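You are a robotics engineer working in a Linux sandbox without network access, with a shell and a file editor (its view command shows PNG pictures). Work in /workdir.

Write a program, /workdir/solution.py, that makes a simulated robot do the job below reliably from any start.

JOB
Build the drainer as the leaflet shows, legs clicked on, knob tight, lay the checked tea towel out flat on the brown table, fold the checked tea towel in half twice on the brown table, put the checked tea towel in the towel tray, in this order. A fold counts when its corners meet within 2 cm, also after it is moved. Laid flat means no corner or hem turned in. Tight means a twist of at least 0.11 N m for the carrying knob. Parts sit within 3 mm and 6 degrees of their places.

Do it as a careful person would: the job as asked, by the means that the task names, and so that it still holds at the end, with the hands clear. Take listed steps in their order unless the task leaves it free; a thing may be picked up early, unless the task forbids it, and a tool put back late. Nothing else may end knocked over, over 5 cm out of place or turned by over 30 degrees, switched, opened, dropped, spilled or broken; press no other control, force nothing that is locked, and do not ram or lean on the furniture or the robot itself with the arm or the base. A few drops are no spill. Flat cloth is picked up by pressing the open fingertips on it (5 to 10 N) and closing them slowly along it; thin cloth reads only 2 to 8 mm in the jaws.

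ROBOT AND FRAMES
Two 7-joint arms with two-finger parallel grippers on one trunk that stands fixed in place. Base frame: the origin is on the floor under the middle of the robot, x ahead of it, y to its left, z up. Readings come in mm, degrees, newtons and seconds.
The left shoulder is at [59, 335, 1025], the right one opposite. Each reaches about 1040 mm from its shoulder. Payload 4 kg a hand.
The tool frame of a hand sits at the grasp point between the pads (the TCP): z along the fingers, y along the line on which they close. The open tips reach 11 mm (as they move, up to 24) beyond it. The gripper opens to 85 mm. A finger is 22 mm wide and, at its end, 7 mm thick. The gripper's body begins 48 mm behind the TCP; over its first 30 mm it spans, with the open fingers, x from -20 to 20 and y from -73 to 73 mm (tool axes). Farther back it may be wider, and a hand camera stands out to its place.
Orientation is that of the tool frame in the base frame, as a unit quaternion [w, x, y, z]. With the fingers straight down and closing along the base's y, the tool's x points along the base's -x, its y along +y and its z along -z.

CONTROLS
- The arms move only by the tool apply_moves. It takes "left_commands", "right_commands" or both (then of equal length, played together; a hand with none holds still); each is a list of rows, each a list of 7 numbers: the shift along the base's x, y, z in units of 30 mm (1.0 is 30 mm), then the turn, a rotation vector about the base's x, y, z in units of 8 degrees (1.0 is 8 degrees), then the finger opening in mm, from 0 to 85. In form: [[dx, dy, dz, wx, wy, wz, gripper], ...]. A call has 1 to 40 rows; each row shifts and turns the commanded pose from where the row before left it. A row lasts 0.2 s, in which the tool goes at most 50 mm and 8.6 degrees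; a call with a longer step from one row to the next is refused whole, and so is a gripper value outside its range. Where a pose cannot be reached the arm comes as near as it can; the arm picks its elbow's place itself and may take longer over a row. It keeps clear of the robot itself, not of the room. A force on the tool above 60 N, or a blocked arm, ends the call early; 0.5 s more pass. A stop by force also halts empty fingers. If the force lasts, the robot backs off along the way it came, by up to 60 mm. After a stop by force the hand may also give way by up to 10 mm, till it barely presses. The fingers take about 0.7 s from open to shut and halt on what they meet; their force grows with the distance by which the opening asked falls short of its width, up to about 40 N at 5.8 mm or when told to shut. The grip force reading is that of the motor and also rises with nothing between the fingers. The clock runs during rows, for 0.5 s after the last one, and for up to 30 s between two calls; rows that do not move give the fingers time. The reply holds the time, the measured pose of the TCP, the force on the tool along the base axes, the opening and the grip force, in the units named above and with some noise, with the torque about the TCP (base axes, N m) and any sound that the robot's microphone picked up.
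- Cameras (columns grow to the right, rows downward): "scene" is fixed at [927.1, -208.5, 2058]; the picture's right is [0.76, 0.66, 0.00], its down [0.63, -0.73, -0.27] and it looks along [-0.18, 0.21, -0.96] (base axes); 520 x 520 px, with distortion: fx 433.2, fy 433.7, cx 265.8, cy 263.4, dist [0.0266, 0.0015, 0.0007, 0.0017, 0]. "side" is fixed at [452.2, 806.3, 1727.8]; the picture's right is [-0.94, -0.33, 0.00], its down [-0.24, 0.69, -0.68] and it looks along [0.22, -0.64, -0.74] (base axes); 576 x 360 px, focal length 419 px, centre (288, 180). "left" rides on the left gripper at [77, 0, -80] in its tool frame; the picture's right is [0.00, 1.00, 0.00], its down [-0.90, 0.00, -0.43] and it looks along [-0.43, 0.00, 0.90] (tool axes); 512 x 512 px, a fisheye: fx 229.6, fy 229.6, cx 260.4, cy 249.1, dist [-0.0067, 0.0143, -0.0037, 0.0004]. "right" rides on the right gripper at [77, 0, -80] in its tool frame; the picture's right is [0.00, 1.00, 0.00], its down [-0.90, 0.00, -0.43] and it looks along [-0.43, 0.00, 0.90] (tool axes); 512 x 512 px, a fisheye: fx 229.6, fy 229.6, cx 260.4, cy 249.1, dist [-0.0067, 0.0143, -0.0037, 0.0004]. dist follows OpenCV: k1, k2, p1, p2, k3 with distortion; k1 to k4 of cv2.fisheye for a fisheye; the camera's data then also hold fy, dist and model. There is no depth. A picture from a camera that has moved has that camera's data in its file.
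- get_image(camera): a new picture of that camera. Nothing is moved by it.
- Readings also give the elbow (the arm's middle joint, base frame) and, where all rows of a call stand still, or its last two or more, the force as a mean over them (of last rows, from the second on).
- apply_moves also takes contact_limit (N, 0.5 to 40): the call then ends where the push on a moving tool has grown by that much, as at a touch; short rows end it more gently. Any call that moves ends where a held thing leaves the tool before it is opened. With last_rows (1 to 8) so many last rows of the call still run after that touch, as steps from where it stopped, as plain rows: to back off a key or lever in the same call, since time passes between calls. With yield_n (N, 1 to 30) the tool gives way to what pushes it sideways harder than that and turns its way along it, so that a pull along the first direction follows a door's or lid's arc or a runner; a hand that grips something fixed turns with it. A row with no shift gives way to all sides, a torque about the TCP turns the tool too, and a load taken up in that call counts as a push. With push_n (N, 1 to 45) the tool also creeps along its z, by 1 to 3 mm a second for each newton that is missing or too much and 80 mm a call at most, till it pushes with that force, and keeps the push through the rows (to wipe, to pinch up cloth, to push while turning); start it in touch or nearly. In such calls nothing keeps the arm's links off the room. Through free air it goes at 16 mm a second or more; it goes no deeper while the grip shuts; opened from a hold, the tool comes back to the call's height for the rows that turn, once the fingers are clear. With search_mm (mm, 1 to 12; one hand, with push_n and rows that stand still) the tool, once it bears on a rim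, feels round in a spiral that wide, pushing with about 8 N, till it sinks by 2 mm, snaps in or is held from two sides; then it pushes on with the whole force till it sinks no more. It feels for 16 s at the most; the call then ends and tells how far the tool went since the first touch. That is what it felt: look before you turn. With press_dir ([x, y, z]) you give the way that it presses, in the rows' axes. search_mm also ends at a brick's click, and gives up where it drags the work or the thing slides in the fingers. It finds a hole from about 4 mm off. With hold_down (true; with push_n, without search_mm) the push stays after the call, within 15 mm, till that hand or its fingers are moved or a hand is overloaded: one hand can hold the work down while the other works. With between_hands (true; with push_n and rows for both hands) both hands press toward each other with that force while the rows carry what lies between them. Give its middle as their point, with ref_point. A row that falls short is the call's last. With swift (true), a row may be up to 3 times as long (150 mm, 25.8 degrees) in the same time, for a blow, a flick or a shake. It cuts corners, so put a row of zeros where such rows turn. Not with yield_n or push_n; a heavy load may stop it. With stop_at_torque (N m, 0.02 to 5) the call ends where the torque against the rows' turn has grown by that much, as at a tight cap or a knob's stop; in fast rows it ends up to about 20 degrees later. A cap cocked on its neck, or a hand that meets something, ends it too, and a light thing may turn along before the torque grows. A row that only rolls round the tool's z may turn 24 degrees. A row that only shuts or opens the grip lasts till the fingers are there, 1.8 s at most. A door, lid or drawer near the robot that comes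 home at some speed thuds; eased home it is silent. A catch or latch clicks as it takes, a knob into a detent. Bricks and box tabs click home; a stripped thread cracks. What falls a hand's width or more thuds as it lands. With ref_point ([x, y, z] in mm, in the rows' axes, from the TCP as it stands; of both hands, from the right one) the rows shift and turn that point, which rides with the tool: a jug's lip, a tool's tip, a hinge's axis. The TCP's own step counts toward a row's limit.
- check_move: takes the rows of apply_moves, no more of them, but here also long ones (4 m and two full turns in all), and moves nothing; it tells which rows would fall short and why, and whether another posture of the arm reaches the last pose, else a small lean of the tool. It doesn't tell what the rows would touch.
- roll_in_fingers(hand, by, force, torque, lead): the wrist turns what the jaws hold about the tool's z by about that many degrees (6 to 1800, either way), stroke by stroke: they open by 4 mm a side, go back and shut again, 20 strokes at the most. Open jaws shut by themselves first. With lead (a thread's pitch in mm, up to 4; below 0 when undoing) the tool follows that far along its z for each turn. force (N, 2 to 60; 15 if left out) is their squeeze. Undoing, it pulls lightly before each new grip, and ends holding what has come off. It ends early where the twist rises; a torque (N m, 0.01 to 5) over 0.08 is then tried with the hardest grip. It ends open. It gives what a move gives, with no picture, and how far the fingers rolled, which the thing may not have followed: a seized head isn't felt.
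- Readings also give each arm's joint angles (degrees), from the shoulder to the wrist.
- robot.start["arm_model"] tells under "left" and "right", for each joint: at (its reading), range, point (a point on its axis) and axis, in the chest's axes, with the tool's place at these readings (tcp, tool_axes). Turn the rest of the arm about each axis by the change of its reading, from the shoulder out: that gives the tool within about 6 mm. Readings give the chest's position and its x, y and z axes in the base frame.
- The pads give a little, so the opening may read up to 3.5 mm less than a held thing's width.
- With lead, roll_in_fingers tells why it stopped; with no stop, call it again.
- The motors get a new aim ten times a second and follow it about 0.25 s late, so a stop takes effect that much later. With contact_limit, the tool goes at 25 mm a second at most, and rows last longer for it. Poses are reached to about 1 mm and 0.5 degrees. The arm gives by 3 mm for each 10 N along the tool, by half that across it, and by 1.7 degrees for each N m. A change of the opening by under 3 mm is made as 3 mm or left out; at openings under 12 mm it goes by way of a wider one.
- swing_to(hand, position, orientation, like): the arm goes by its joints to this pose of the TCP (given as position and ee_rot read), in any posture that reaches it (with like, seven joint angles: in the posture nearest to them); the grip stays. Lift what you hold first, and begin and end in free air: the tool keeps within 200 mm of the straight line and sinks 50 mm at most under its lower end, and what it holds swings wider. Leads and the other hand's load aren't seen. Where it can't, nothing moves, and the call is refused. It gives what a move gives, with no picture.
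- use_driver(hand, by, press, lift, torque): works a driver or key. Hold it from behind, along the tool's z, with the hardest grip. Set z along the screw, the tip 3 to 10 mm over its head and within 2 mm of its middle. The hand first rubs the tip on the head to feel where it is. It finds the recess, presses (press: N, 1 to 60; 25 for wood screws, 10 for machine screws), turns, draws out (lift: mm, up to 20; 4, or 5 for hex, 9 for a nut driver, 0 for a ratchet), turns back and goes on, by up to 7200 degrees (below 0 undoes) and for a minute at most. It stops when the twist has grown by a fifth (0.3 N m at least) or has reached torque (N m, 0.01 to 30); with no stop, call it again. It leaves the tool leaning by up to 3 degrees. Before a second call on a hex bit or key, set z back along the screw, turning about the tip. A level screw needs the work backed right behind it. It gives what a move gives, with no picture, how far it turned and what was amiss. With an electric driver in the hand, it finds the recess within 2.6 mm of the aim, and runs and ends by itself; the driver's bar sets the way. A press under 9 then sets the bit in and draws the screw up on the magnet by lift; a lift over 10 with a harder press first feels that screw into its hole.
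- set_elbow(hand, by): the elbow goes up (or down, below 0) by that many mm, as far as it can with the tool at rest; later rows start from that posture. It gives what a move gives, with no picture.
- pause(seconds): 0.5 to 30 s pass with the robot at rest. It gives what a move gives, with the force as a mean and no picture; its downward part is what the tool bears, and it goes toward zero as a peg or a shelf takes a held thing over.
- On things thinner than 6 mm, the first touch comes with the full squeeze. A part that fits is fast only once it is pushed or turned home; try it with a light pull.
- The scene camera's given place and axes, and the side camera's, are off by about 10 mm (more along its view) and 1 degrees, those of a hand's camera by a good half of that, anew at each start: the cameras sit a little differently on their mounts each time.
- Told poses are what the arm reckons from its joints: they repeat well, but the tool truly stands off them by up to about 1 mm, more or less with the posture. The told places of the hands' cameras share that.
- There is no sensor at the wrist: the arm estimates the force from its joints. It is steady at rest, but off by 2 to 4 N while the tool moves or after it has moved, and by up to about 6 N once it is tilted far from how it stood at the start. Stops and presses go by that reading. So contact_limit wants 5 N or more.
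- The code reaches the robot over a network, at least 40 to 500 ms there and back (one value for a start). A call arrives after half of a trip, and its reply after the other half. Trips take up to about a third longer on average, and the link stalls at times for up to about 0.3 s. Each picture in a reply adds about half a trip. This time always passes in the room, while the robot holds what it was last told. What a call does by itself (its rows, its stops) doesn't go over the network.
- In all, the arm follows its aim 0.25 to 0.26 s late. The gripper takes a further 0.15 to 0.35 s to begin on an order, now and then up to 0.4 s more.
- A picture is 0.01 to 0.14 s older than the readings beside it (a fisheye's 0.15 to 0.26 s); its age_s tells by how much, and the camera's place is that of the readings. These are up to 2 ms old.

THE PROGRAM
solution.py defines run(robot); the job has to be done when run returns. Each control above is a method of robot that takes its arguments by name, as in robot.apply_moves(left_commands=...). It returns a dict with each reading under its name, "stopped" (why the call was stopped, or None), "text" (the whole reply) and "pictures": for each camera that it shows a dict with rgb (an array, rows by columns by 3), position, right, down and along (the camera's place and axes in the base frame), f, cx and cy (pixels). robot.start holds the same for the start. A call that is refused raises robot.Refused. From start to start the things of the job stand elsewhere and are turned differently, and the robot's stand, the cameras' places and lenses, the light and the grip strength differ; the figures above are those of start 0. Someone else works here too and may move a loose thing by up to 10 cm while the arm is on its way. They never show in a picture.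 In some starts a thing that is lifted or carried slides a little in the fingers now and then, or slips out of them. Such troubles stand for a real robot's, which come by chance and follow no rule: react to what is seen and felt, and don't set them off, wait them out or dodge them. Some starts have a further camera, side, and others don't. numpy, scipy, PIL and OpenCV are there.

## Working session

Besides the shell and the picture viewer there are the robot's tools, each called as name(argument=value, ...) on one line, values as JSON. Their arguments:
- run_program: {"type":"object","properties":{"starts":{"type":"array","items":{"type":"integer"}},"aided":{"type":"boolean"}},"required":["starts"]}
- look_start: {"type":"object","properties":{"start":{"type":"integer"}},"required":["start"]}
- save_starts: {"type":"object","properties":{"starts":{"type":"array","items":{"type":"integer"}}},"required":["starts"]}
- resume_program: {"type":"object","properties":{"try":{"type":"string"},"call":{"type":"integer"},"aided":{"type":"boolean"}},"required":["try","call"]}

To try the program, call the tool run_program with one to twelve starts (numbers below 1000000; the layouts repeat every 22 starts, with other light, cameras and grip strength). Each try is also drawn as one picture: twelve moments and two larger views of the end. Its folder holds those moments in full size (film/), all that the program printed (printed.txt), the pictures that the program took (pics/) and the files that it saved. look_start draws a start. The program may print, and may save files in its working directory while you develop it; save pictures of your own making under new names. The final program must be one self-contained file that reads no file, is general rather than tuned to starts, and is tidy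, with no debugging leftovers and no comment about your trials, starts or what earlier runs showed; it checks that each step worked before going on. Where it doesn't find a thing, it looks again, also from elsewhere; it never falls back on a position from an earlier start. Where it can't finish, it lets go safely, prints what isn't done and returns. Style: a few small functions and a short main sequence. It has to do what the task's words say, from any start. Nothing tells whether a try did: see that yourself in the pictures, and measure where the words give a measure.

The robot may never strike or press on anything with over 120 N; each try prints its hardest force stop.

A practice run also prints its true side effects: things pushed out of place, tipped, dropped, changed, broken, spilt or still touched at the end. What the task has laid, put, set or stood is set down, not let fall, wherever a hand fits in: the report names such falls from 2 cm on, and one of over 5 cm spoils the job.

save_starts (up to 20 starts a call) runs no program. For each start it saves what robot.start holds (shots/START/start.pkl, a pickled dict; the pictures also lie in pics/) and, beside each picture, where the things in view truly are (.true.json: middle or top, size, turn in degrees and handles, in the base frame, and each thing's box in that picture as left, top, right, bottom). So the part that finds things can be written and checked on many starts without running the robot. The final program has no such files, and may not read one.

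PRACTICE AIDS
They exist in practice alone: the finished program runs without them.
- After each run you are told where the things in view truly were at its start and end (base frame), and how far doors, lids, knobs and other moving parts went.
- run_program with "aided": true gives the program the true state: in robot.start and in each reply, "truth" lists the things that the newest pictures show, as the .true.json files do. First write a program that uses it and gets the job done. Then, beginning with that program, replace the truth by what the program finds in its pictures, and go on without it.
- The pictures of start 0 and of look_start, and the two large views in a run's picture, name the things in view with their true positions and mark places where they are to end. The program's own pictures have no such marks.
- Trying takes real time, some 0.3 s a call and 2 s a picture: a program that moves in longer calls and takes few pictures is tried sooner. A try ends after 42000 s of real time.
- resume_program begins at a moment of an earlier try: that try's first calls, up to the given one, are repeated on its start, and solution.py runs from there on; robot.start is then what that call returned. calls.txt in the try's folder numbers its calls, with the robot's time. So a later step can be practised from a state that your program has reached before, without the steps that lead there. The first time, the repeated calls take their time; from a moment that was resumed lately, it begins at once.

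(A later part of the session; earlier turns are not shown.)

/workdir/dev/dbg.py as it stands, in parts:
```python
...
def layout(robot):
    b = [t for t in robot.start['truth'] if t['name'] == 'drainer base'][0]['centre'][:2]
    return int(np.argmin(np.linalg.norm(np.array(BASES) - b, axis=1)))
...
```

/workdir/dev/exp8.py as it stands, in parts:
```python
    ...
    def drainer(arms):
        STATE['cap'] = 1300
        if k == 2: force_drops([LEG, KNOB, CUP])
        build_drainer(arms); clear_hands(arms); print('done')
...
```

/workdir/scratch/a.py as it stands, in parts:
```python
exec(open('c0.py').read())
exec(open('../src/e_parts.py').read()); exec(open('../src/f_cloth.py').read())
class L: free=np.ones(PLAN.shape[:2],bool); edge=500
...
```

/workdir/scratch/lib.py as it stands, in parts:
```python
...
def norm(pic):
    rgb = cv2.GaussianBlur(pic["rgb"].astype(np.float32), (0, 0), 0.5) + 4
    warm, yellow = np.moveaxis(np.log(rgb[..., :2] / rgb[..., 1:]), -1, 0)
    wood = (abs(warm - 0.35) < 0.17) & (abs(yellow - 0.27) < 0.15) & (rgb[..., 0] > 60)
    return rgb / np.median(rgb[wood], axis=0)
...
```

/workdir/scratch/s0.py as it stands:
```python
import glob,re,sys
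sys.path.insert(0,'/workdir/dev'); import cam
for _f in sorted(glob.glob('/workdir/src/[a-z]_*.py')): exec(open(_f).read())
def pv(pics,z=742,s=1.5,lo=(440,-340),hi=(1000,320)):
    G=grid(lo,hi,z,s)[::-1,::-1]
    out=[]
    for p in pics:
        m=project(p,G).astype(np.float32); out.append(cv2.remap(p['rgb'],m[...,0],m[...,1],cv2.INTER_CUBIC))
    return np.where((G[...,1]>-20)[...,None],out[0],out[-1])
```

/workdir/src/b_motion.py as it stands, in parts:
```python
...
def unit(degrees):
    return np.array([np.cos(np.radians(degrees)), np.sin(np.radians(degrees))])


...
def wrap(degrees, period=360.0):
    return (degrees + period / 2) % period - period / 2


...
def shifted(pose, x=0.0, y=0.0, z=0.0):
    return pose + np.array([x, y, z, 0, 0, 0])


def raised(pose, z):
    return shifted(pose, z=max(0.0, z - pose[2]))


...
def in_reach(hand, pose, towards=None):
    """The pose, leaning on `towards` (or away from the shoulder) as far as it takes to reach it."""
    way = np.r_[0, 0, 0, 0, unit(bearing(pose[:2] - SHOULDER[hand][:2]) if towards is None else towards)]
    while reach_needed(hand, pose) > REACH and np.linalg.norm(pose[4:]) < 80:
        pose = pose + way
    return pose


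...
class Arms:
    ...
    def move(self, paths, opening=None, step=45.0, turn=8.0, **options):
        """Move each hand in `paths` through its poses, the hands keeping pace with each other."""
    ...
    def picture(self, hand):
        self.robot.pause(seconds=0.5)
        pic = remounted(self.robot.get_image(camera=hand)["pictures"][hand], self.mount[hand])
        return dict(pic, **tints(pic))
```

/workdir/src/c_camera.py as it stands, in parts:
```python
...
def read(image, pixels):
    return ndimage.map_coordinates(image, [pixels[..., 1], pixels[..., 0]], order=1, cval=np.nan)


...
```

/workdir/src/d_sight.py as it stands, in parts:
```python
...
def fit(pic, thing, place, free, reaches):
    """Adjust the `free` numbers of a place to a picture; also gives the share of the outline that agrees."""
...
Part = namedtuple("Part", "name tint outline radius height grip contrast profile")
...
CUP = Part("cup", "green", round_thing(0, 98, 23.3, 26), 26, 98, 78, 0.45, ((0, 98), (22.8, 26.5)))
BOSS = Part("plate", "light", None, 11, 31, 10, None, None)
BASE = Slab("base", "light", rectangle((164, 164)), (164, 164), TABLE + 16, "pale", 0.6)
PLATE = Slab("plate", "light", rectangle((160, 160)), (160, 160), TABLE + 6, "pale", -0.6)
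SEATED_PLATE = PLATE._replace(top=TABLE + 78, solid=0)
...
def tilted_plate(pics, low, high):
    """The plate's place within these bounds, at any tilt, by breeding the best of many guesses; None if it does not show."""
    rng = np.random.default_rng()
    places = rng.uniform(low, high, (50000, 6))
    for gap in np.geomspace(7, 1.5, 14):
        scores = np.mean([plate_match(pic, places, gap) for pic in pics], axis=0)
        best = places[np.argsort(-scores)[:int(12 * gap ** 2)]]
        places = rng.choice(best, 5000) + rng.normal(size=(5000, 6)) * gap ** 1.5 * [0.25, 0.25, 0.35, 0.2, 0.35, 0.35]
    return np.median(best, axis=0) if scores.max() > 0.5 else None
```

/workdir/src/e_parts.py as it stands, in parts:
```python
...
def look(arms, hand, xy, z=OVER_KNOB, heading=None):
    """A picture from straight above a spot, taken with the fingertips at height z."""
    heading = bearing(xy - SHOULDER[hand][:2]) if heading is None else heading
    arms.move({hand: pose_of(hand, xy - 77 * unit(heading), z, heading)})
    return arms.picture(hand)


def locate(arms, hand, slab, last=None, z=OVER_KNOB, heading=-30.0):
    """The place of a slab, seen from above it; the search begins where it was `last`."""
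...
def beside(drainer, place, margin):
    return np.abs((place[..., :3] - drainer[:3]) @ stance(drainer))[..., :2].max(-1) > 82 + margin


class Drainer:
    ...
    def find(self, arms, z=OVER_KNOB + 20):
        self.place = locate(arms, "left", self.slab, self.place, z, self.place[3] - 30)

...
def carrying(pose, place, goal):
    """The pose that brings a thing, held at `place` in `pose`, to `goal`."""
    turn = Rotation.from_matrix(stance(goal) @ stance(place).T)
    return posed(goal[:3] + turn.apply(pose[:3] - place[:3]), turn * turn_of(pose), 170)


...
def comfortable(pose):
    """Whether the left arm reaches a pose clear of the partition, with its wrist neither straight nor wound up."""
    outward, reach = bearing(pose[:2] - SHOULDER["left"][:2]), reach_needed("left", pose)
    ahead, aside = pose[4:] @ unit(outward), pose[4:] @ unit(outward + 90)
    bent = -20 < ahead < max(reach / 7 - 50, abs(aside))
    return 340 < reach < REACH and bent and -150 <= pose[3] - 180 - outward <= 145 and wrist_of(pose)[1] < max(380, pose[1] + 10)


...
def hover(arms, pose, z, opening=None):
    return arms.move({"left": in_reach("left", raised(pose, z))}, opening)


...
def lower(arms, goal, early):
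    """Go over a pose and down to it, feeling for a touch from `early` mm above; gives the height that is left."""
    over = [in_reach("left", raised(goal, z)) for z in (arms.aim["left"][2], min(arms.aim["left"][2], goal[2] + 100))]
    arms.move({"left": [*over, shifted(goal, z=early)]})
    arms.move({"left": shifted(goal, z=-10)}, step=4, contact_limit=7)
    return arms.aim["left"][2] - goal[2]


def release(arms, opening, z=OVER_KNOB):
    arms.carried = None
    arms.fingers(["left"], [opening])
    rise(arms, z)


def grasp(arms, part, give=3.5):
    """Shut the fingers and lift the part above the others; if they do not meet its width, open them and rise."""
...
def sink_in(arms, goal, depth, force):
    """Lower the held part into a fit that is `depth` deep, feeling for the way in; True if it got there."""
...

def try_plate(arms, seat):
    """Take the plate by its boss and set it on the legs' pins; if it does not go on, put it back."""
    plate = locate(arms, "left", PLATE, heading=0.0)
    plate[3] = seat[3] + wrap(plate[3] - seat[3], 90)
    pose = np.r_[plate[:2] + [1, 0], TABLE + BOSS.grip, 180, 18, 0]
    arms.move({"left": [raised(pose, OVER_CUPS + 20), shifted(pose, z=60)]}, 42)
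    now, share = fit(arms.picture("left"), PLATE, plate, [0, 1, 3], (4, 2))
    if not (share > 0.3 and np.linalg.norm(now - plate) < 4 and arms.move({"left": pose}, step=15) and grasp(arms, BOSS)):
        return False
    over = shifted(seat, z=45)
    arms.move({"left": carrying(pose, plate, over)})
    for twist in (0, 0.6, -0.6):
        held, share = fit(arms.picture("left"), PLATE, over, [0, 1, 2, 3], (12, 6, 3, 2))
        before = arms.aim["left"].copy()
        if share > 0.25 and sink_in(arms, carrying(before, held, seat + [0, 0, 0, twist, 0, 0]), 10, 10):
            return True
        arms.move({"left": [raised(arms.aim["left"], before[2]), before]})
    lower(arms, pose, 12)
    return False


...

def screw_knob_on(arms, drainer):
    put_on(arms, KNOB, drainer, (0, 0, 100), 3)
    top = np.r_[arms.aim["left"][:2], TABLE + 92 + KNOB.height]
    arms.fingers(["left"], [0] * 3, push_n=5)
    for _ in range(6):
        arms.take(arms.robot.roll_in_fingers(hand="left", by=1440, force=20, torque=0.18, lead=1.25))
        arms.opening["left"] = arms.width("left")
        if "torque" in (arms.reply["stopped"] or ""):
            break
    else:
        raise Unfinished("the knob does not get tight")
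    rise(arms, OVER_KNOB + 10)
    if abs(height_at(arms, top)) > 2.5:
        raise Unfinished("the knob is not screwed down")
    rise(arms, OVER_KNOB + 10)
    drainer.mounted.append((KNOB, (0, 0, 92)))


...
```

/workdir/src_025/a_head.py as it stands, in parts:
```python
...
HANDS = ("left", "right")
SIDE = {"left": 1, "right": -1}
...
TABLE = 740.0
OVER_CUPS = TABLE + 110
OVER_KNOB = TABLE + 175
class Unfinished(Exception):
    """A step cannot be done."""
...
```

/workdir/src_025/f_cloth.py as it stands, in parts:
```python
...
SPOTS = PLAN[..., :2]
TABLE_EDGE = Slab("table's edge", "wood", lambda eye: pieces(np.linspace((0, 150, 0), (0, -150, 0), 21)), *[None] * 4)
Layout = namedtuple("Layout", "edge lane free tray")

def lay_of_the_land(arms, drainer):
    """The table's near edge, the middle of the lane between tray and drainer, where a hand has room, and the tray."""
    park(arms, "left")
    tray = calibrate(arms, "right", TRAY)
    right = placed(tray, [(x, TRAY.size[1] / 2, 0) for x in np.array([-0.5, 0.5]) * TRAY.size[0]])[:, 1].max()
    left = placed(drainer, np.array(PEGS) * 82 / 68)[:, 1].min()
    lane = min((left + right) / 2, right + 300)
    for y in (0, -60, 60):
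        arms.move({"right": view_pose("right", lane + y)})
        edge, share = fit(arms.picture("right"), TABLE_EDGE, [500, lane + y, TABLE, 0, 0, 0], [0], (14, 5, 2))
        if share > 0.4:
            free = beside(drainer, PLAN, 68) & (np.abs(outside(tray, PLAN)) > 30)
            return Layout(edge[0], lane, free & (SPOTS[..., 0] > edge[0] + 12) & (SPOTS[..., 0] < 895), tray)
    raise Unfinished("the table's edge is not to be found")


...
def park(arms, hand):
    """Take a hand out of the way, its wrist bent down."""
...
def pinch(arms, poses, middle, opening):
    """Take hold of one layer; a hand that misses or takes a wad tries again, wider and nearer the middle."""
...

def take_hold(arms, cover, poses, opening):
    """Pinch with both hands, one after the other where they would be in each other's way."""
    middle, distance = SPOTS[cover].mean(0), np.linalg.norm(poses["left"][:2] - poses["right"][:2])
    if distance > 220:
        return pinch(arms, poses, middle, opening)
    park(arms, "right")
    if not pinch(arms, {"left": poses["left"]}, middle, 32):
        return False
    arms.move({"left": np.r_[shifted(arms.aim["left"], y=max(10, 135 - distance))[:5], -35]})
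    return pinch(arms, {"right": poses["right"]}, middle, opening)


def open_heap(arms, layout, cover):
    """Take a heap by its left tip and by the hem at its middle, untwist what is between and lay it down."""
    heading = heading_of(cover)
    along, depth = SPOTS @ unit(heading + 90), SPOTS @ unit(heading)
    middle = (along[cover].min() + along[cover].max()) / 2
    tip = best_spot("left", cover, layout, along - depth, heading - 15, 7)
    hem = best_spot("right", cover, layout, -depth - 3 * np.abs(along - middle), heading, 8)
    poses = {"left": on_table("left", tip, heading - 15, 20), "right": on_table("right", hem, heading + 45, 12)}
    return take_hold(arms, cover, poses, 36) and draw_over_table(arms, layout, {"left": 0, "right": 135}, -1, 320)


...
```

```bash
cd /workdir; for f in trace dtrace ctrace clear exp10 exp8; do echo "#### $f"; cat dev/$f.py; done; cat scratch/t9.py; cat scratch/lib.py
```

```text
#### trace


# ---------------------------------------------------------------- DEV ONLY
import functools, json, traceback
LOG = open("log.txt", "w"); DEPTH = [0]; STATE = {'pics': 0, 'truth': {}}
def fmt(x):
    if isinstance(x, (Part, Slab)): return x.name
    if isinstance(x, Layout): return 'L(%.1f,%.1f,%s)' % (x.edge, x.lane, fmt(x.tray)) if not STATE.get('sv') else ''
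    if isinstance(x, np.ndarray): return str(np.round(x, 1).tolist()).replace(' ', '') if x.size < 30 else '<%d>' % x.size
    if isinstance(x, (float, np.floating)): return '%.2f' % x
    if isinstance(x, (tuple, list)): return '(' + ','.join(map(fmt, x)) + ')'
    if isinstance(x, dict): return '{' + ','.join('%s:%s' % (k, fmt(v)) for k, v in x.items()) + '}' if 'rgb' not in x else 'pic'
    return '' if isinstance(x, Arms) else str(x)
def log(*a): print(' ' * DEPTH[0] + ' '.join(map(fmt, a)), file=LOG, flush=True)
def traced(name):
    f = globals()[name]
    @functools.wraps(f)
    def g(*a, **k):
        log('>', name, *a, k or ''); DEPTH[0] += 1
        try: r = f(*a, **k)
        finally: DEPTH[0] -= 1
        if r is not None: log('<', name, r)
        return r
    globals()[name] = g
def valued(name):
    f = globals()[name]
    def g(*a, **k):
        r = f(*a, **k); log('=', name, r); return r
    globals()[name] = g
class Spy:
    def __init__(s, robot): s.r = robot; s.start = robot.start; s.Refused = robot.Refused; s.n = 0; s.t = 0
    def __getattr__(s, name):
        def call(**k):
            if s.t > STATE.get('cap', 1e9): raise TimeoutError('cap')
            try: r = getattr(s.r, name)(**k)
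            except s.Refused as e: log('REFUSED', name, str(e)[:300]); raise
            s.n += 1; s.t = r.get('time') or s.t
            if name == 'get_image':
                STATE['pics'] += 1; T = r.get('truth') or []
                log('#%d' % s.n, 'pic', STATE['pics'], k['camera'])
                for t in T:
                    if 'own_corners' in t and STATE.get('cloth'): log('   towel', np.int32(t['own_corners']).tolist(), 'top', t['top_z'], str(t.get('lies_open')))
                json.dump(T, open('truth%03d.json' % STATE['pics'], 'w'))
            elif name != 'pause':
                extra = [l[:110] for l in r['text'].split('\n') if l and not l.startswith(('time', 'left_', 'right_', 'chest', 'stopped', '(left joints', '(right joints'))]
                opts = {a: b for a, b in k.items() if 'commands' not in a and a not in ('position', 'orientation', 'like')}
                for h in HANDS:
                    if h + '_commands' in k or k.get('hand') == h:
                        log('#%d' % s.n, '%.0fs' % s.t, h[0], np.array(r[h + '_position']), 'w', '%.1f/%.0f' % (r[h + '_width'], r[h + '_finger_force']), 'F', np.array(r[h + '_contact_force']), 'q' + str(np.int32(r[h + '_joint angles']).tolist()).replace(' ', ''), 'e%d' % r[h + '_elbow'][1], opts or '', (r['stopped'] or '')[:130].replace('the force on the tool changed by as much as was asked; the commanded pose now lies on the row', 'TOUCH'), extra or '')
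            return r
        return call
def guarded(robot, body):
    robot = Spy(robot)
    try: body(Arms(robot))
    except Unfinished as e: print('UNFINISHED', e); log('UNFINISHED', e)
    except Exception as e: print('ERROR', repr(e)[:150]); log(traceback.format_exc())
    print('t', robot.t)
#### dtrace
for n in 'locate calibrate find_part find_fallen stand_up set_aside pick_up put_on sink_in height_at click_leg_on try_plate put_plate_on screw_knob_on'.split(): traced(n)
for n in 'fit_mount lying fallen best_grasp lower carrying'.split(): valued(n)
_fit = fit
def fit(pic, thing, place, free, reaches):
    r = _fit(pic, thing, place, free, reaches)
    if reaches != (3, 2): log('= fit', thing, np.array(place, float), r, contrast(pic, thing, r[0][:3]) if isinstance(thing, Part) else '')
    return r
_standing = standing
def standing(pic):
    r = _standing(pic); log('= standing', [(k, p[:2]) for k, p in r]); return r
#### ctrace
for n in 'lay_of_the_land pinch string_out open_heap lay_by_hem draw_over_table fetch lay_flat fold_lengthwise turn_strip jut_out take_end lay_end fold_across fold_twice put_in_tray'.split(): traced(n)
for n in 'stretch near_hem is_rectangle lies_crosswise'.split(): valued(n)
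def towel_truth(A, tag):
    if 'truth' not in A.robot.start: return
    for cam in ('scene', 'left', 'right'):
        for t in A.robot.get_image(camera=cam).get('truth') or []:
            if 'own_corners' in t:
                E = np.array(t['own_corners'], float); STATE['E'] = E
                log('TRUE', tag, np.int32(E).tolist(), 'top', int(t['top_z']), 'open', str(t['lies_open']), 'gaps', np.int32([np.linalg.norm(E[i] - E[j]) for i in range(4) for j in range(i)]).tolist()); return E
_survey = survey
def survey(arms, views, height=2):
    c = _survey(arms, views, height); STATE['sv'] = STATE.get('sv', 0) + 1; np.savez_compressed('cover%02d.npz' % STATE['sv'], c=c)
    h = heading_of(c); K = corners_of(c, h)
    log('SURVEY', STATE['sv'], 'pic', STATE['pics'], 'head', h, np.int32(K).tolist(), 'sides', np.int32(np.linalg.norm(K - np.roll(K, 1, 0), axis=1)).tolist(), 'area %.3f' % share_of(c, TOWEL), 'blunt', bluntness(c), 'ymax', SPOTS[c][:, 1].max())
    towel_truth(arms, 'survey'); return c
def after(name):
    f = globals()[name]
    def g(arms, *a, **k):
        r = f(arms, *a, **k); towel_truth(arms, name); return r
    globals()[name] = g
for n in 'gather carry_between carry_end'.split(): after(n)
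_tighten = tighten
def tighten(arms):
    if STATE.get('no_tighten'): return
    before = {h: (arms.width(h), arms.reply[h + '_finger_force']) for h in gripping(arms)}; n = arms.robot.n
    _tighten(arms)
    if arms.robot.n > n:
        log('TIGHTEN', before, {h: (arms.width(h), arms.reply[h + '_finger_force']) for h in before})
        STATE['drops'] = STATE.get('drops', 0) + (len(gripping(arms)) < len(before))
        STATE['no_tighten'] = STATE['drops'] > 1
#### clear
def truth(A, cam='scene'): return A.robot.get_image(camera=cam)['truth']
BASES = [(610,358),(622,393),(617,394),(618,369),(598,336),(610,387),(621,420),(601,355),(610,360),(615,342),(613,371),(612,368),(621,352),(627,373),(608,363),(622,400),(618,418),(616,348),(614,362),(614,406),(614,421),(614,411)]
def layout_no(robot):
    b = [t for t in robot.start['truth'] if t['name'] == 'drainer base'][0]['centre'][:2]
    return int(np.argmin(np.linalg.norm(np.array(BASES) - b, axis=1)))
def clear_table(A):
    names = ('cutlery cup', 'drainer leg', 'carrying knob', 'marker ring')
    home = {h: pose_of(h, (474, 230 * SIDE[h]), 936, 0, (10, 0)) for h in HANDS}
    A.move(home, swift=True, step=100, turn=24)
    def job(h, t):
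        x, y, _ = t['centre']
        az = bearing(np.array([x - 59, y - 335 * SIDE[h]])); lean = max(0, (np.hypot(x - 59, y - 335 * SIDE[h]) - 660) / 5)
        z = {98: 822, 66: 790, 9: 743}[int(max(t['size'][2], 9))] if t.get('tilt', 0) < 30 else 743; w = min(85, t['size'][0] + 18)
        g = pose_of(h, (x, y), z, az * (lean > 0), unit(az) * lean); up = shifted(g, z=861 - g[2] + (45 if z > 800 else 0))
        out = up.copy(); out[0] = 430; out[1] = SIDE[h] * max(y * SIDE[h], 110)
        a = A.aim[h]
        tr = [(a + (up - a) * s, w) for s in (.25, .5, .75, 1)] + [(up + (g - up) * s, w) for s in (.4, .8, 1, 1)] + [(g, 0)] * 3 + [(g + (up - g) * s, 0) for s in (.5, 1)]
        return tr + [(up + (out - up) * s, 0) for s in (.33, .66, 1, 1)] + [(out, w + 5)]
    T = [t for t in A.robot.start['truth'] if t['name'] in names]
    for sweep in range(3):
        for group in ([t for t in T if t['name'] == names[0]], [t for t in T if t['name'] != names[0]]):
            group.sort(key=lambda t: -t['centre'][1])
            while group:
                a = group.pop(0); far = [t for t in group if a['centre'][1] - t['centre'][1] > 175 and t['centre'][1] < 90 and a['centre'][1] > -60]
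                if far:
                    group.remove(far[0]); A.play({'left': job('left', a), 'right': job('right', far[0])}, swift=True)
                else:
                    h = 'left' if a['centre'][1] > 20 else 'right'; o = 'right' if h == 'left' else 'left'; tr = job(h, a); b = A.aim[o].copy()
                    A.play({h: tr, o: [(b + (home[o] - b) * min(1, (i + 1) / 3), A.opening[o]) for i in range(len(tr))]}, swift=True)
        T = [t for t in truth(A) if t['name'] in names and t['centre'][2] > 735 and t['centre'][0] > 495]
        log('left over', A.reply['time'], [(t['name'], t['centre']) for t in T])
        if not T: break
_play, _row = Arms.play, Arms.row
def long_row(self, hand, pose, opening):
    before, after = turn_of(self.aim[hand]), turn_of(pose)
    shift = pose[:3] - self.aim[hand][:3] - after.apply([0, 0, TIP]) + before.apply([0, 0, TIP])
    turn = (after * before.inv()).as_rotvec(degrees=True)
    self.aim[hand], self.opening[hand] = np.array(pose, float), opening
    return [*map(float, shift / 30), *map(float, turn / 8), float(opening)]
def play(self, tracks, **o):
    Arms.row = long_row if o.get('swift') else _row
    return _play(self, tracks, **o)
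Arms.play = play
#### exp10
def all_truth(A, tag):
    if 'truth' in A.robot.start:
        for t in A.robot.get_image(camera='scene')['truth']: log('ALL', tag, t['name'], np.array(t.get('centre', t.get('top', [0]))), t.get('tilt', ''), t.get('yaw', ''))
def run(robot):
    def body(arms):
        STATE['cap'] = 1750
        drainer = build_drainer(arms); print('drainer', arms.robot.t); all_truth(arms, 'built')
        f = globals()['lay_of_the_land']; keep = []
        globals()['lay_of_the_land'] = lambda *a: keep.append(f(*a)) or keep[0]
        finish_towel(arms, drainer); clear_hands(arms)
        print('done', arms.robot.t); log('DONE'); towel_truth(arms, 'done'); all_truth(arms, 'done')
        STATE['cap'] = 1480
        cover = lay_flat(arms, keep[0], False); print('flat again', arms.robot.t); log('FLAT AGAIN')
        lay_by_hem(arms, keep[0], cover, 89.0, -1)
        lay_flat(arms, keep[0], False); print('flat thrice', arms.robot.t)
    guarded(robot, body)
#### exp8
VARIANTS = dict(A=dict(at=(-99, -71), skew=35, turn=-35, lean=25, hang=280), B=dict(at=(-104, -72), skew=35, turn=-15, lean=40, hang=283),
                C=dict(at=(-104, -32), skew=0, turn=0, lean=25, hang=232), D=dict(at=(-104, 0), skew=0, turn=0, lean=25, hang=232))
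def force_drops(which):
    f = globals()['pick_up']
    def g(arms, part, drainer):
        r = f(arms, part, drainer)
        if part in which:
            which.remove(part); log('FORCED DROP', part)
            arms.move({'left': np.r_[640, 170, arms.aim['left'][2] + 20, arms.aim['left'][3], 14, 6]})
            arms.fingers(['left'], [opening_for(part)])
        return r
    globals()['pick_up'] = g
def run(robot):
    k = layout_no(robot)
    def drainer(arms):
        STATE['cap'] = 1300
        if k == 2: force_drops([LEG, KNOB, CUP])
        build_drainer(arms); clear_hands(arms); print('done')
    def cloth(arms):
        STATE['cap'] = 600
        HOLD.update(VARIANTS[{3: 'A', 14: 'A', 4: 'B', 15: 'B', 5: 'C', 16: 'C', 17: 'D', 19: 'D'}[k]])
        clear_table(arms)
        base = calibrate(arms, 'left', BASE)
        layout = lay_of_the_land(arms, base)
        globals()['lay_of_the_land'] = lambda *a: layout
        if k in (14, 15, 16, 19): globals()['locate'] = lambda *a: np.array([670, -60, 770, 0, 0, 0.])
        finish_towel(arms, base)
        print('done', arms.robot.t); log('DONE')
        lay_flat(arms, layout, False)
        print('flat again')
    guarded(robot, drainer if k in (13, 0, 1, 2) else cloth)
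exec(open('/workdir/scratch/lib.py').read())
import time
from multiprocessing import Pool
def rays(p):
    v,u=np.indices((512,512)); x=(u-p['cx'])/p['f']; y=(v-p['cy'])/p['fy']; r=np.hypot(x,y)+1e-9; t=np.linspace(0,1.7,400); th=np.interp(r,t*np.polyval([*p['dist'][::-1],1],t**2),t)
    return np.stack([np.sin(th)*x/r,np.sin(th)*y/r,np.cos(th)],-1)@np.array([p['right'],p['down'],p['along']])
def hit(p,D,place):
    R=stance(place); o=(p['position']-place[:3])@R; d=D@R; q=o+d*(-o[2]/d[...,2:]); a=np.abs(q[...,:2])
    return a.max(-1),np.linalg.norm(a-34,axis=-1)
def job(a):
    s,k=a; r=np.random.default_rng(s*10+k); M=marks('025',s); P=pics_of('025',s)
    t,c,pl=[m for m in M if m[0]=='put_plate_on'][0]; t,c2,flat=[m for m in M if m[0]=='try_plate'][0]
    true=[np.r_[pl[0]+r.uniform(90,130),pl[1]+r.uniform(-25,25),792,r.uniform(-15,15),-r.uniform(25,40),r.uniform(-8,8)],np.r_[pl[:2]+r.uniform(-25,25,2),828,r.uniform(-15,15),r.uniform(-3,3,2)],np.r_[pl[:2]+[30,0]+r.uniform(-15,15,2),795,r.uniform(-15,15),r.uniform(-30,30,2)]][k]
    pics=[]
    for cc in (c,[x for x in sorted(P) if x>c][0],c2)[::2]:
        p=load('025',s,P[cc]); D=rays(p); im=p['rgb'].astype(float); m,h=hit(p,D,flat); white=np.median(im[(m<76)&(h>31)],0); wood=np.median(im[(m>90)&(m<100)],0)
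        im[m<88]=wood; m,h=hit(p,D,true); sh=cv2.GaussianBlur(np.float32(hit(p,D,np.r_[true[:2]+[-15,10],748,true[3],0,0])[0]<75),(0,0),6); im*=1-.4*sh[...,None]
        w=cv2.GaussianBlur(np.float32((m<80)&(h>27)),(0,0),.9)[...,None]; im=im*(1-w)+w*white*r.uniform(.8,1); p['rgb']=np.uint8(im); pics.append(dict(p,**tints(p)))
    t=time.time(); got=tilted_plate(pics,[pl[0]-60,pl[1]-130,746,-45,-45,-45],[870,pl[1]+130,830,45,45,45])
    return '%d %d %s t%.0f true %.2f'%(s,k,None if got is None else np.round(np.r_[got[:3]-true[:3],wrap(got[3]-true[3],90),got[4:]-true[4:]],1).tolist(),time.time()-t,np.mean([plate_match(p,true[None],1.5) for p in pics])),pics[0]['rgb'][20:300,100:420]
with Pool(2) as p: R=p.map(job,[(s,k) for s in (201,203,206,208) for k in range(3)])
print('\n'.join(r[0] for r in R)); save([r[1] for r in R[:6]],6)
exec(open('/workdir/scratch/s0.py').read())
def pics_of(run,s):
    fs=sorted(x for x in glob.glob(f'/workdir/runs/{run}_start{s}/pics/*.png') if '/000_' not in x)
    L=open(f'/workdir/runs/{run}_start{s}/log.txt').read()
    return {int(c):fs[int(p)-1] for c,p in re.findall(r'#(\d+) pic (\d+)',L)}
def after(run,s,call,k=0):
    P=pics_of(run,s); c=[c for c in sorted(P) if c>call][k]; return c,P[c]
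def mount_of(run,s):
    return np.array(eval(re.search(r'fit_mount \((\[[^]]*\])',open(f'/workdir/runs/{run}_start{s}/log.txt').read())[1]))
def load(run,s,f):
    p=remounted(cam.load(f),mount_of(run,s)); return dict(p,**tints(p))
def marks(run,s):
    L=open(f'/workdir/runs/{run}_start{s}/log.txt').read().split('\n'); out=[]; last=None; tag=None
    for l in L:
        m=re.search(r'#(\d+) pic',l)
        if m: last=int(m[1])
        m=re.search(r'> (put_on +\w+|put_plate_on|try_plate)',l)
        if m: tag=m[1].split()[-1]
        m=re.search(r'< locate (\[.*\])',l)
        if m: out.append((tag,last,np.array(eval(m[1]))))
    return out
def norm(pic):
    rgb = cv2.GaussianBlur(pic["rgb"].astype(np.float32), (0, 0), 0.5) + 4
    warm, yellow = np.moveaxis(np.log(rgb[..., :2] / rgb[..., 1:]), -1, 0)
    wood = (abs(warm - 0.35) < 0.17) & (abs(yellow - 0.27) < 0.15) & (rgb[..., 0] > 60)
    return rgb / np.median(rgb[wood], axis=0)
def save(ims,cols,name='m'):
    ims=[np.dstack([np.uint8(np.clip(np.nan_to_num(i),0,1)*255)]*3) if i.ndim==2 else i for i in ims]
    while len(ims)%cols: ims.append(ims[0]*0)
    cv2.imwrite(f'/workdir/v/{name}.png',np.vstack([np.hstack(ims[i:i+cols]) for i in range(0,len(ims),cols)])[...,::-1])
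```

```bash
cd /workdir; cat lg.sh dl.sh; for s in 200 209 211; do echo "## $s"; grep -n -i "left the\|slip\|thud\|lost" runs/025_start$s/log.txt | cut -c1-260 | head -5; done
```

```text
# lg.sh RUN START [from] [to]
grep -v "^ *towel ((788\| pic [0-9]" /workdir/runs/$1_start$2/log.txt | sed -E "s/\((left|right) joints allow[^)]*\)?//; s/\((left|right) j[^)]*$//; s/stopped in row [0-9]+ \((left|right) hand\)://; s/; the commanded pose is now the measured one//; s/,0.0,0.0\]/]/g; s/\.0([],])/\1/g; s/ +$//"
# dl.sh RUN START FROMCALL TOCALL : compact drainer log
sh lg.sh $1 $2 | awk -v a=$3 -v b=$4 '{ if (match($0,/^ *#[0-9]+/)) { n=substr($0,RSTART,RLENGTH); gsub(/[ #]/,"",n); n+=0 } if (n>=a && n<=b) print }' | grep -v "= standing\|= lying\|= fit" | sed -E 's/^ +//; s/ q\[.*\] e-?[0-9]+//; s/\.[0-9]([],])/\1/g; s/ l \[/ [/' | cut -c1-170
## 200
339:  #217 466s l [552.7,185.4,951.2] w 19.8/2 F [-1.7,0.5,1.1] q[14,32,-2,80,1,67,-10] e278  stopped in row 4 (left hand): the held thing left the tool; the commanded pose is now the measured one (left joints allow a turn about the tool's z of: [230.0, -210.0
366:   #236 494s l [535.9,186.4,933.0] w 68.8/0 F [-0.4,1.7,2.6] q[-30,67,-85,144,-39,-84,61] e538   (left joints allow a turn about the tool's z of: [130.0, -270.0],heard: thud, thud, thud)
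383:  #249 508s l [640.3,84.5,952.4] w 34.6/2 F [-1.3,0.6,0.3] q[2,66,-81,46,-113,-100,143] e321  stopped in row 4 (left hand): the held thing left the tool; the commanded pose is now the measured one (left joints allow a turn about the tool's z of: [30.0, -34
410:   #268 540s l [549.2,172.3,934.2] w 67.8/0 F [-0.5,1.3,1.8] q[-27,76,-85,145,-30,-93,53] e524   (left joints allow a turn about the tool's z of: [160.0, -260.0],heard: thud, thud)
411:   #269 541s l [549.0,172.1,949.9] w 67.8/0 F [-0.5,0.2,1.2] q[-27,73,-87,144,-33,-91,53] e527   (left joints allow a turn about the tool's z of: [180.0, -260.0],heard: thud, thud)
## 209
82:   #56 92s l [624.8,346.4,974.3] w 0.0/32 F [0.0,-0.1,0.7] q[-5,38,-6,64,4,77,19] e358  stopped in row 3 (left hand): the held thing left the tool; the commanded pose is now the measured one (left joints allow a turn about the tool's z of: [180.0, -220.0],h
483:UNFINISHED a leg is lost
## 211
239:  #157 236s l [624.9,-172.3,874.2] w 0.0/33 F [-1.6,2.0,-0.4] q[31,64,-28,36,21,68,14] e134  stopped in row 4 (left hand): the held thing left the tool; the commanded pose is now the measured one (left joints allow a turn about the tool's z of: [170.0, -20
317:   #210 314s l [559.9,283.8,964.7] w 0.0/35 F [0.2,0.6,0.6] q[-3,30,-13,81,7,68,11] e347  stopped in row 7 (left hand): the held thing left the tool; the commanded pose is now the measured one (left joints allow a turn about the tool's z of: [200.0, -240.0
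318:  #211 315s l [560.1,283.5,964.7] w 43.5/0 F [1.0,1.3,0.0] q[-3,30,-13,81,7,68,11] e346   (left joints allow a turn about the tool's z of: [200.0, -240.0],heard: thud)
560:UNFINISHED a knob is lost
```

```bash
cd /workdir; python3 - <<'E'
import re
p='src/e_parts.py'; s=open(p).read()
a=s.index('def try_plate('); b=s.index('def screw_knob_on(')
s=s[:a]+'''def boss_grasp(plate, lean, heading=0.0):
    """The grasp of the plate's boss that has this lean and heading when the plate lies level."""
    pose = np.r_[lean / 16 * unit(heading), 0.6 + 11 * unit(lean)[1], heading + 180, lean * unit(heading)]
    return carrying(pose, np.zeros(6), plate * [1, 1, 1, 0, 1, 1])


def recover_plate(arms, drainer, home):
    """If the plate has come to rest on or against the legs, lay it back on the table at `home`."""
    x, (low, high) = drainer.place[0], sorted([drainer.place[1], home[1]])
    pics = [look(arms, "left", np.array([x + ahead, (low + high) / 2]), OVER_KNOB + 50, 0.0) for ahead in (40, 150)]
    plate = tilted_plate(pics, [x - 60, low - 90, TABLE + 6, -45, -45, -45], [870, high + 90, TABLE + 90, 45, 45, 45])
    if plate is None or (plate[2] < TABLE + 22 and np.hypot(*plate[4:]) < 3):
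        return
    for heading in (0, 30, -30, 60, -60, 90, -90, 135, -135):
        for lean in (12, 20, 30, 42):
            pose = boss_grasp(plate, lean, heading)
            goals = [carrying(pose, plate, home + [0, 0, 0, turn, 0, 0]) for turn in (0, 90, -90, 180)]
            for goal in filter(comfortable, goals if comfortable(pose) else []):
                hover(arms, pose, OVER_KNOB + 30, 44)
                lower(arms, shifted(pose, z=9), 30)
                if not grasp(arms, BOSS):
                    raise Lost
                arms.move({"left": in_reach("left", raised(goal, arms.aim["left"][2]))})
                lower(arms, goal, 20)
                return release(arms, 38)


def try_plate(arms, plate, seat):
    """Take the plate by its boss and set it on the legs' pins; if it does not go on, put it back."""
    plate = np.r_[plate[:3], seat[3] + wrap(plate[3] - seat[3], 90), 0, 0]
    pose = boss_grasp(plate, 18)
    arms.move({"left": [raised(pose, OVER_CUPS + 20), shifted(pose, z=60)]}, 42)
    now, share = fit(arms.picture("left"), PLATE, plate, [0, 1, 3], (4, 2))
    if not (share > 0.3 and np.linalg.norm(now - plate) < 4 and arms.move({"left": pose}, step=15) and grasp(arms, BOSS)):
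        return False
    over = shifted(seat, z=45)
    arms.move({"left": carrying(pose, plate, over)})
    for twist in (0, 0.6, -0.6):
        held, share = fit(arms.picture("left"), PLATE, over, [0, 1, 2, 3], (12, 6, 3, 2))
        before = arms.aim["left"].copy()
        if share > 0.25 and sink_in(arms, carrying(before, held, seat + [0, 0, 0, twist, 0, 0]), 10, 10):
            return True
        arms.move({"left": [raised(arms.aim["left"], before[2]), before]})
    lower(arms, pose, 12)
    return False


def put_plate_on(arms, drainer):
    home = locate(arms, "left", PLATE, heading=0.0)
    for attempt in range(6):
        try:
            if attempt:
                recover_plate(arms, drainer, home)
            drainer.find(arms, OVER_KNOB)
            seat = raised(drainer.place, SEATED_PLATE.top)
            seated = try_plate(arms, locate(arms, "left", PLATE, home, heading=0.0), seat)
        except Lost:
            seated = False
        release(arms, 38)
        if seated:
            drainer.slab, drainer.place, drainer.floor = SEATED_PLATE, seat, seat[2]
            return drainer.mounted.append((BOSS, (0, 0, 72)))
    raise Unfinished("the plate does not go on the legs")


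'''+s[b:]
open(p,'w').write(s)
p='src/d_sight.py'; s=open(p).read()
s=s.replace("if scores.max() > 0.5 else None","if scores.max() > 0.42 else None")
s=s.replace('BOSS = Part("plate", "light", None, 11, 31, 10, None, None)','BOSS = Part("plate", "light", None, 11, 31, None, None, None)')
open(p,'w').write(s)
p='src/f_cloth.py'; s=open(p).read()
s=s.replace('"edge lane free tray")','"edge lane free tray drainer")')
s=s.replace('(SPOTS[..., 0] < 895), tray)','(SPOTS[..., 0] < 895), tray, drainer)')
s=s.replace("where a hand has room, and the tray.","where a hand has room, and those two.")
a=s.index('def take_hold('); b=s.index('def open_heap(')
s=s[:a]+'''def take_hold(arms, layout, cover, poses, opening):
    """Pinch with both hands; where they would be in each other's way, one pinches first and leans aside."""
    middle, distance = SPOTS[cover].mean(0), np.linalg.norm(poses["left"][:2] - poses["right"][:2])
    if distance > 220:
        return pinch(arms, poses, middle, opening)
    first, second = HANDS if beside(layout.drainer, shifted(poses["left"], y=150), 50) else HANDS[::-1]
    park(arms, second)
    if not pinch(arms, {first: poses[first]}, middle, 32):
        return False
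    arms.move({first: np.r_[shifted(arms.aim[first], y=SIDE[first] * max(10, 135 - distance))[:5], -35 * SIDE[first]]})
    return pinch(arms, {second: poses[second]}, middle, opening)


'''+s[b:]
s=s.replace("take_hold(arms, cover,","take_hold(arms, layout, cover,")
open(p,'w').write(s)
E
grep -n "BOSS.grip" src/*.py; for s in 203 204 207; do echo "## $s"; sh lg.sh 025 $s | grep -E "SURVEY|> (lay_by_hem|open_heap|fetch|string_out)|DONE|FLAT" | sed -E 's/ +/ /g; s/<[0-9]+>//; s/pic [0-9]+ //' | cut -c1-150; done
```

```text
## 203
 > open_heap 
 > lay_by_hem  1.67 1
 > string_out
DONE
 > fetch 
 > string_out
 > lay_by_hem  -56.63 -1
 > lay_by_hem  -9.93 1
 > lay_by_hem  0.78 -1
 > lay_by_hem  0.00 1
 > lay_by_hem  6.25 -1
 > lay_by_hem  -1.76 1
 > lay_by_hem  0.00 -1
 > lay_by_hem  1.15 1
 > lay_by_hem  0.00 -1
 cover = lay_flat(arms, keep[0], False); print('flat again', arms.robot.t); log('FLAT AGAIN')
## 204
 > open_heap 
 > lay_by_hem  0.61 1
 > string_out
DONE
 > fetch 
 > string_out
 > lay_by_hem  -18.74 -1
 > lay_by_hem  81.87 -1
 > lay_by_hem  -2.58 1
 > lay_by_hem  0.82 -1
 > lay_by_hem  1.39 1
 > lay_by_hem  1.15 -1
 > lay_by_hem  -1.05 1
 > lay_by_hem  -2.31 -1
 > lay_by_hem  0.46 1
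 > lay_by_hem  -2.66 -1
 cover = lay_flat(arms, keep[0], False); print('flat again', arms.robot.t); log('FLAT AGAIN')
## 207
 > open_heap 
 > lay_by_hem  5.01 1
 > string_out
DONE
 > fetch 
 > string_out
 > lay_by_hem  -36.43 -1
 > lay_by_hem  81.87 -1
 > lay_by_hem  87.95 -1
 > lay_by_hem  -24.17 1
 > lay_by_hem  0.00 -1
 > lay_by_hem  1.33 1
 > lay_by_hem  3.58 -1
 > lay_by_hem  1.77 1
 cover = lay_flat(arms, keep[0], False); print('flat again', arms.robot.t); log('FLAT AGAIN')
```

```bash
cd /workdir; cat scratch/sv.py; grep -c SURVEY runs/025_start20[347]/log.txt; python3 scratch/sv.py 025 203:11,12,13,14,15,16 204:11,12,13,14,15,16 207:11,12,13,14,15,16 2>&1 | tail -3
```

```text
exec(open('/workdir/scratch/s0.py').read())
import sys
def surveys(run,s):
    fs=sorted(x for x in glob.glob(f'/workdir/runs/{run}_start{s}/pics/*.png') if '/000_' not in x)
    L=open(f'/workdir/runs/{run}_start{s}/log.txt').read()
    cams=dict((int(a),b) for a,b in re.findall(r'pic (\d+) (left|right|scene)',L))
    out={}
    for n,p in re.findall(r'SURVEY (\d+) pic (\d+)',L):
        p=int(p); idx=[p-1,p] if cams[p]=='right' and cams.get(p-1)=='left' and cams.get(p-2)!='zz' else [p]
        ps=[cam.load(fs[i-1]) for i in idx]
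        if len(ps)==2 and np.linalg.norm(ps[0]['position']-ps[1]['position'])>330: ps=ps[1:]
        out[int(n)]=ps
    return out
def sheet(items,cols=4,s=1.6,lo=(450,-330),hi=(960,310),name='m'):
    ims=[]
    for tag,ps in items:
        im=pv(ps,s=s,lo=lo,hi=hi).copy(); cv2.putText(im,tag,(4,14),0,.5,(255,255,0),1); ims.append(im)
    while len(ims)%cols: ims.append(ims[0]*0)
    cv2.imwrite(f'/workdir/v/{name}.png',np.vstack([np.hstack(ims[i:i+cols]) for i in range(0,len(ims),cols)])[...,::-1])
if __name__=='__main__':
    items=[]
    for a in sys.argv[2:]:
        s,*ns=a.split(':'); S=surveys(sys.argv[1],s)
        items+=[(f'{s}:{n}',S[n]) for n in (map(int,ns[0].split(',')) if ns else S)]
    sheet(items)
runs/025_start203/log.txt:20
runs/025_start204/log.txt:21
runs/025_start207/log.txt:19
```

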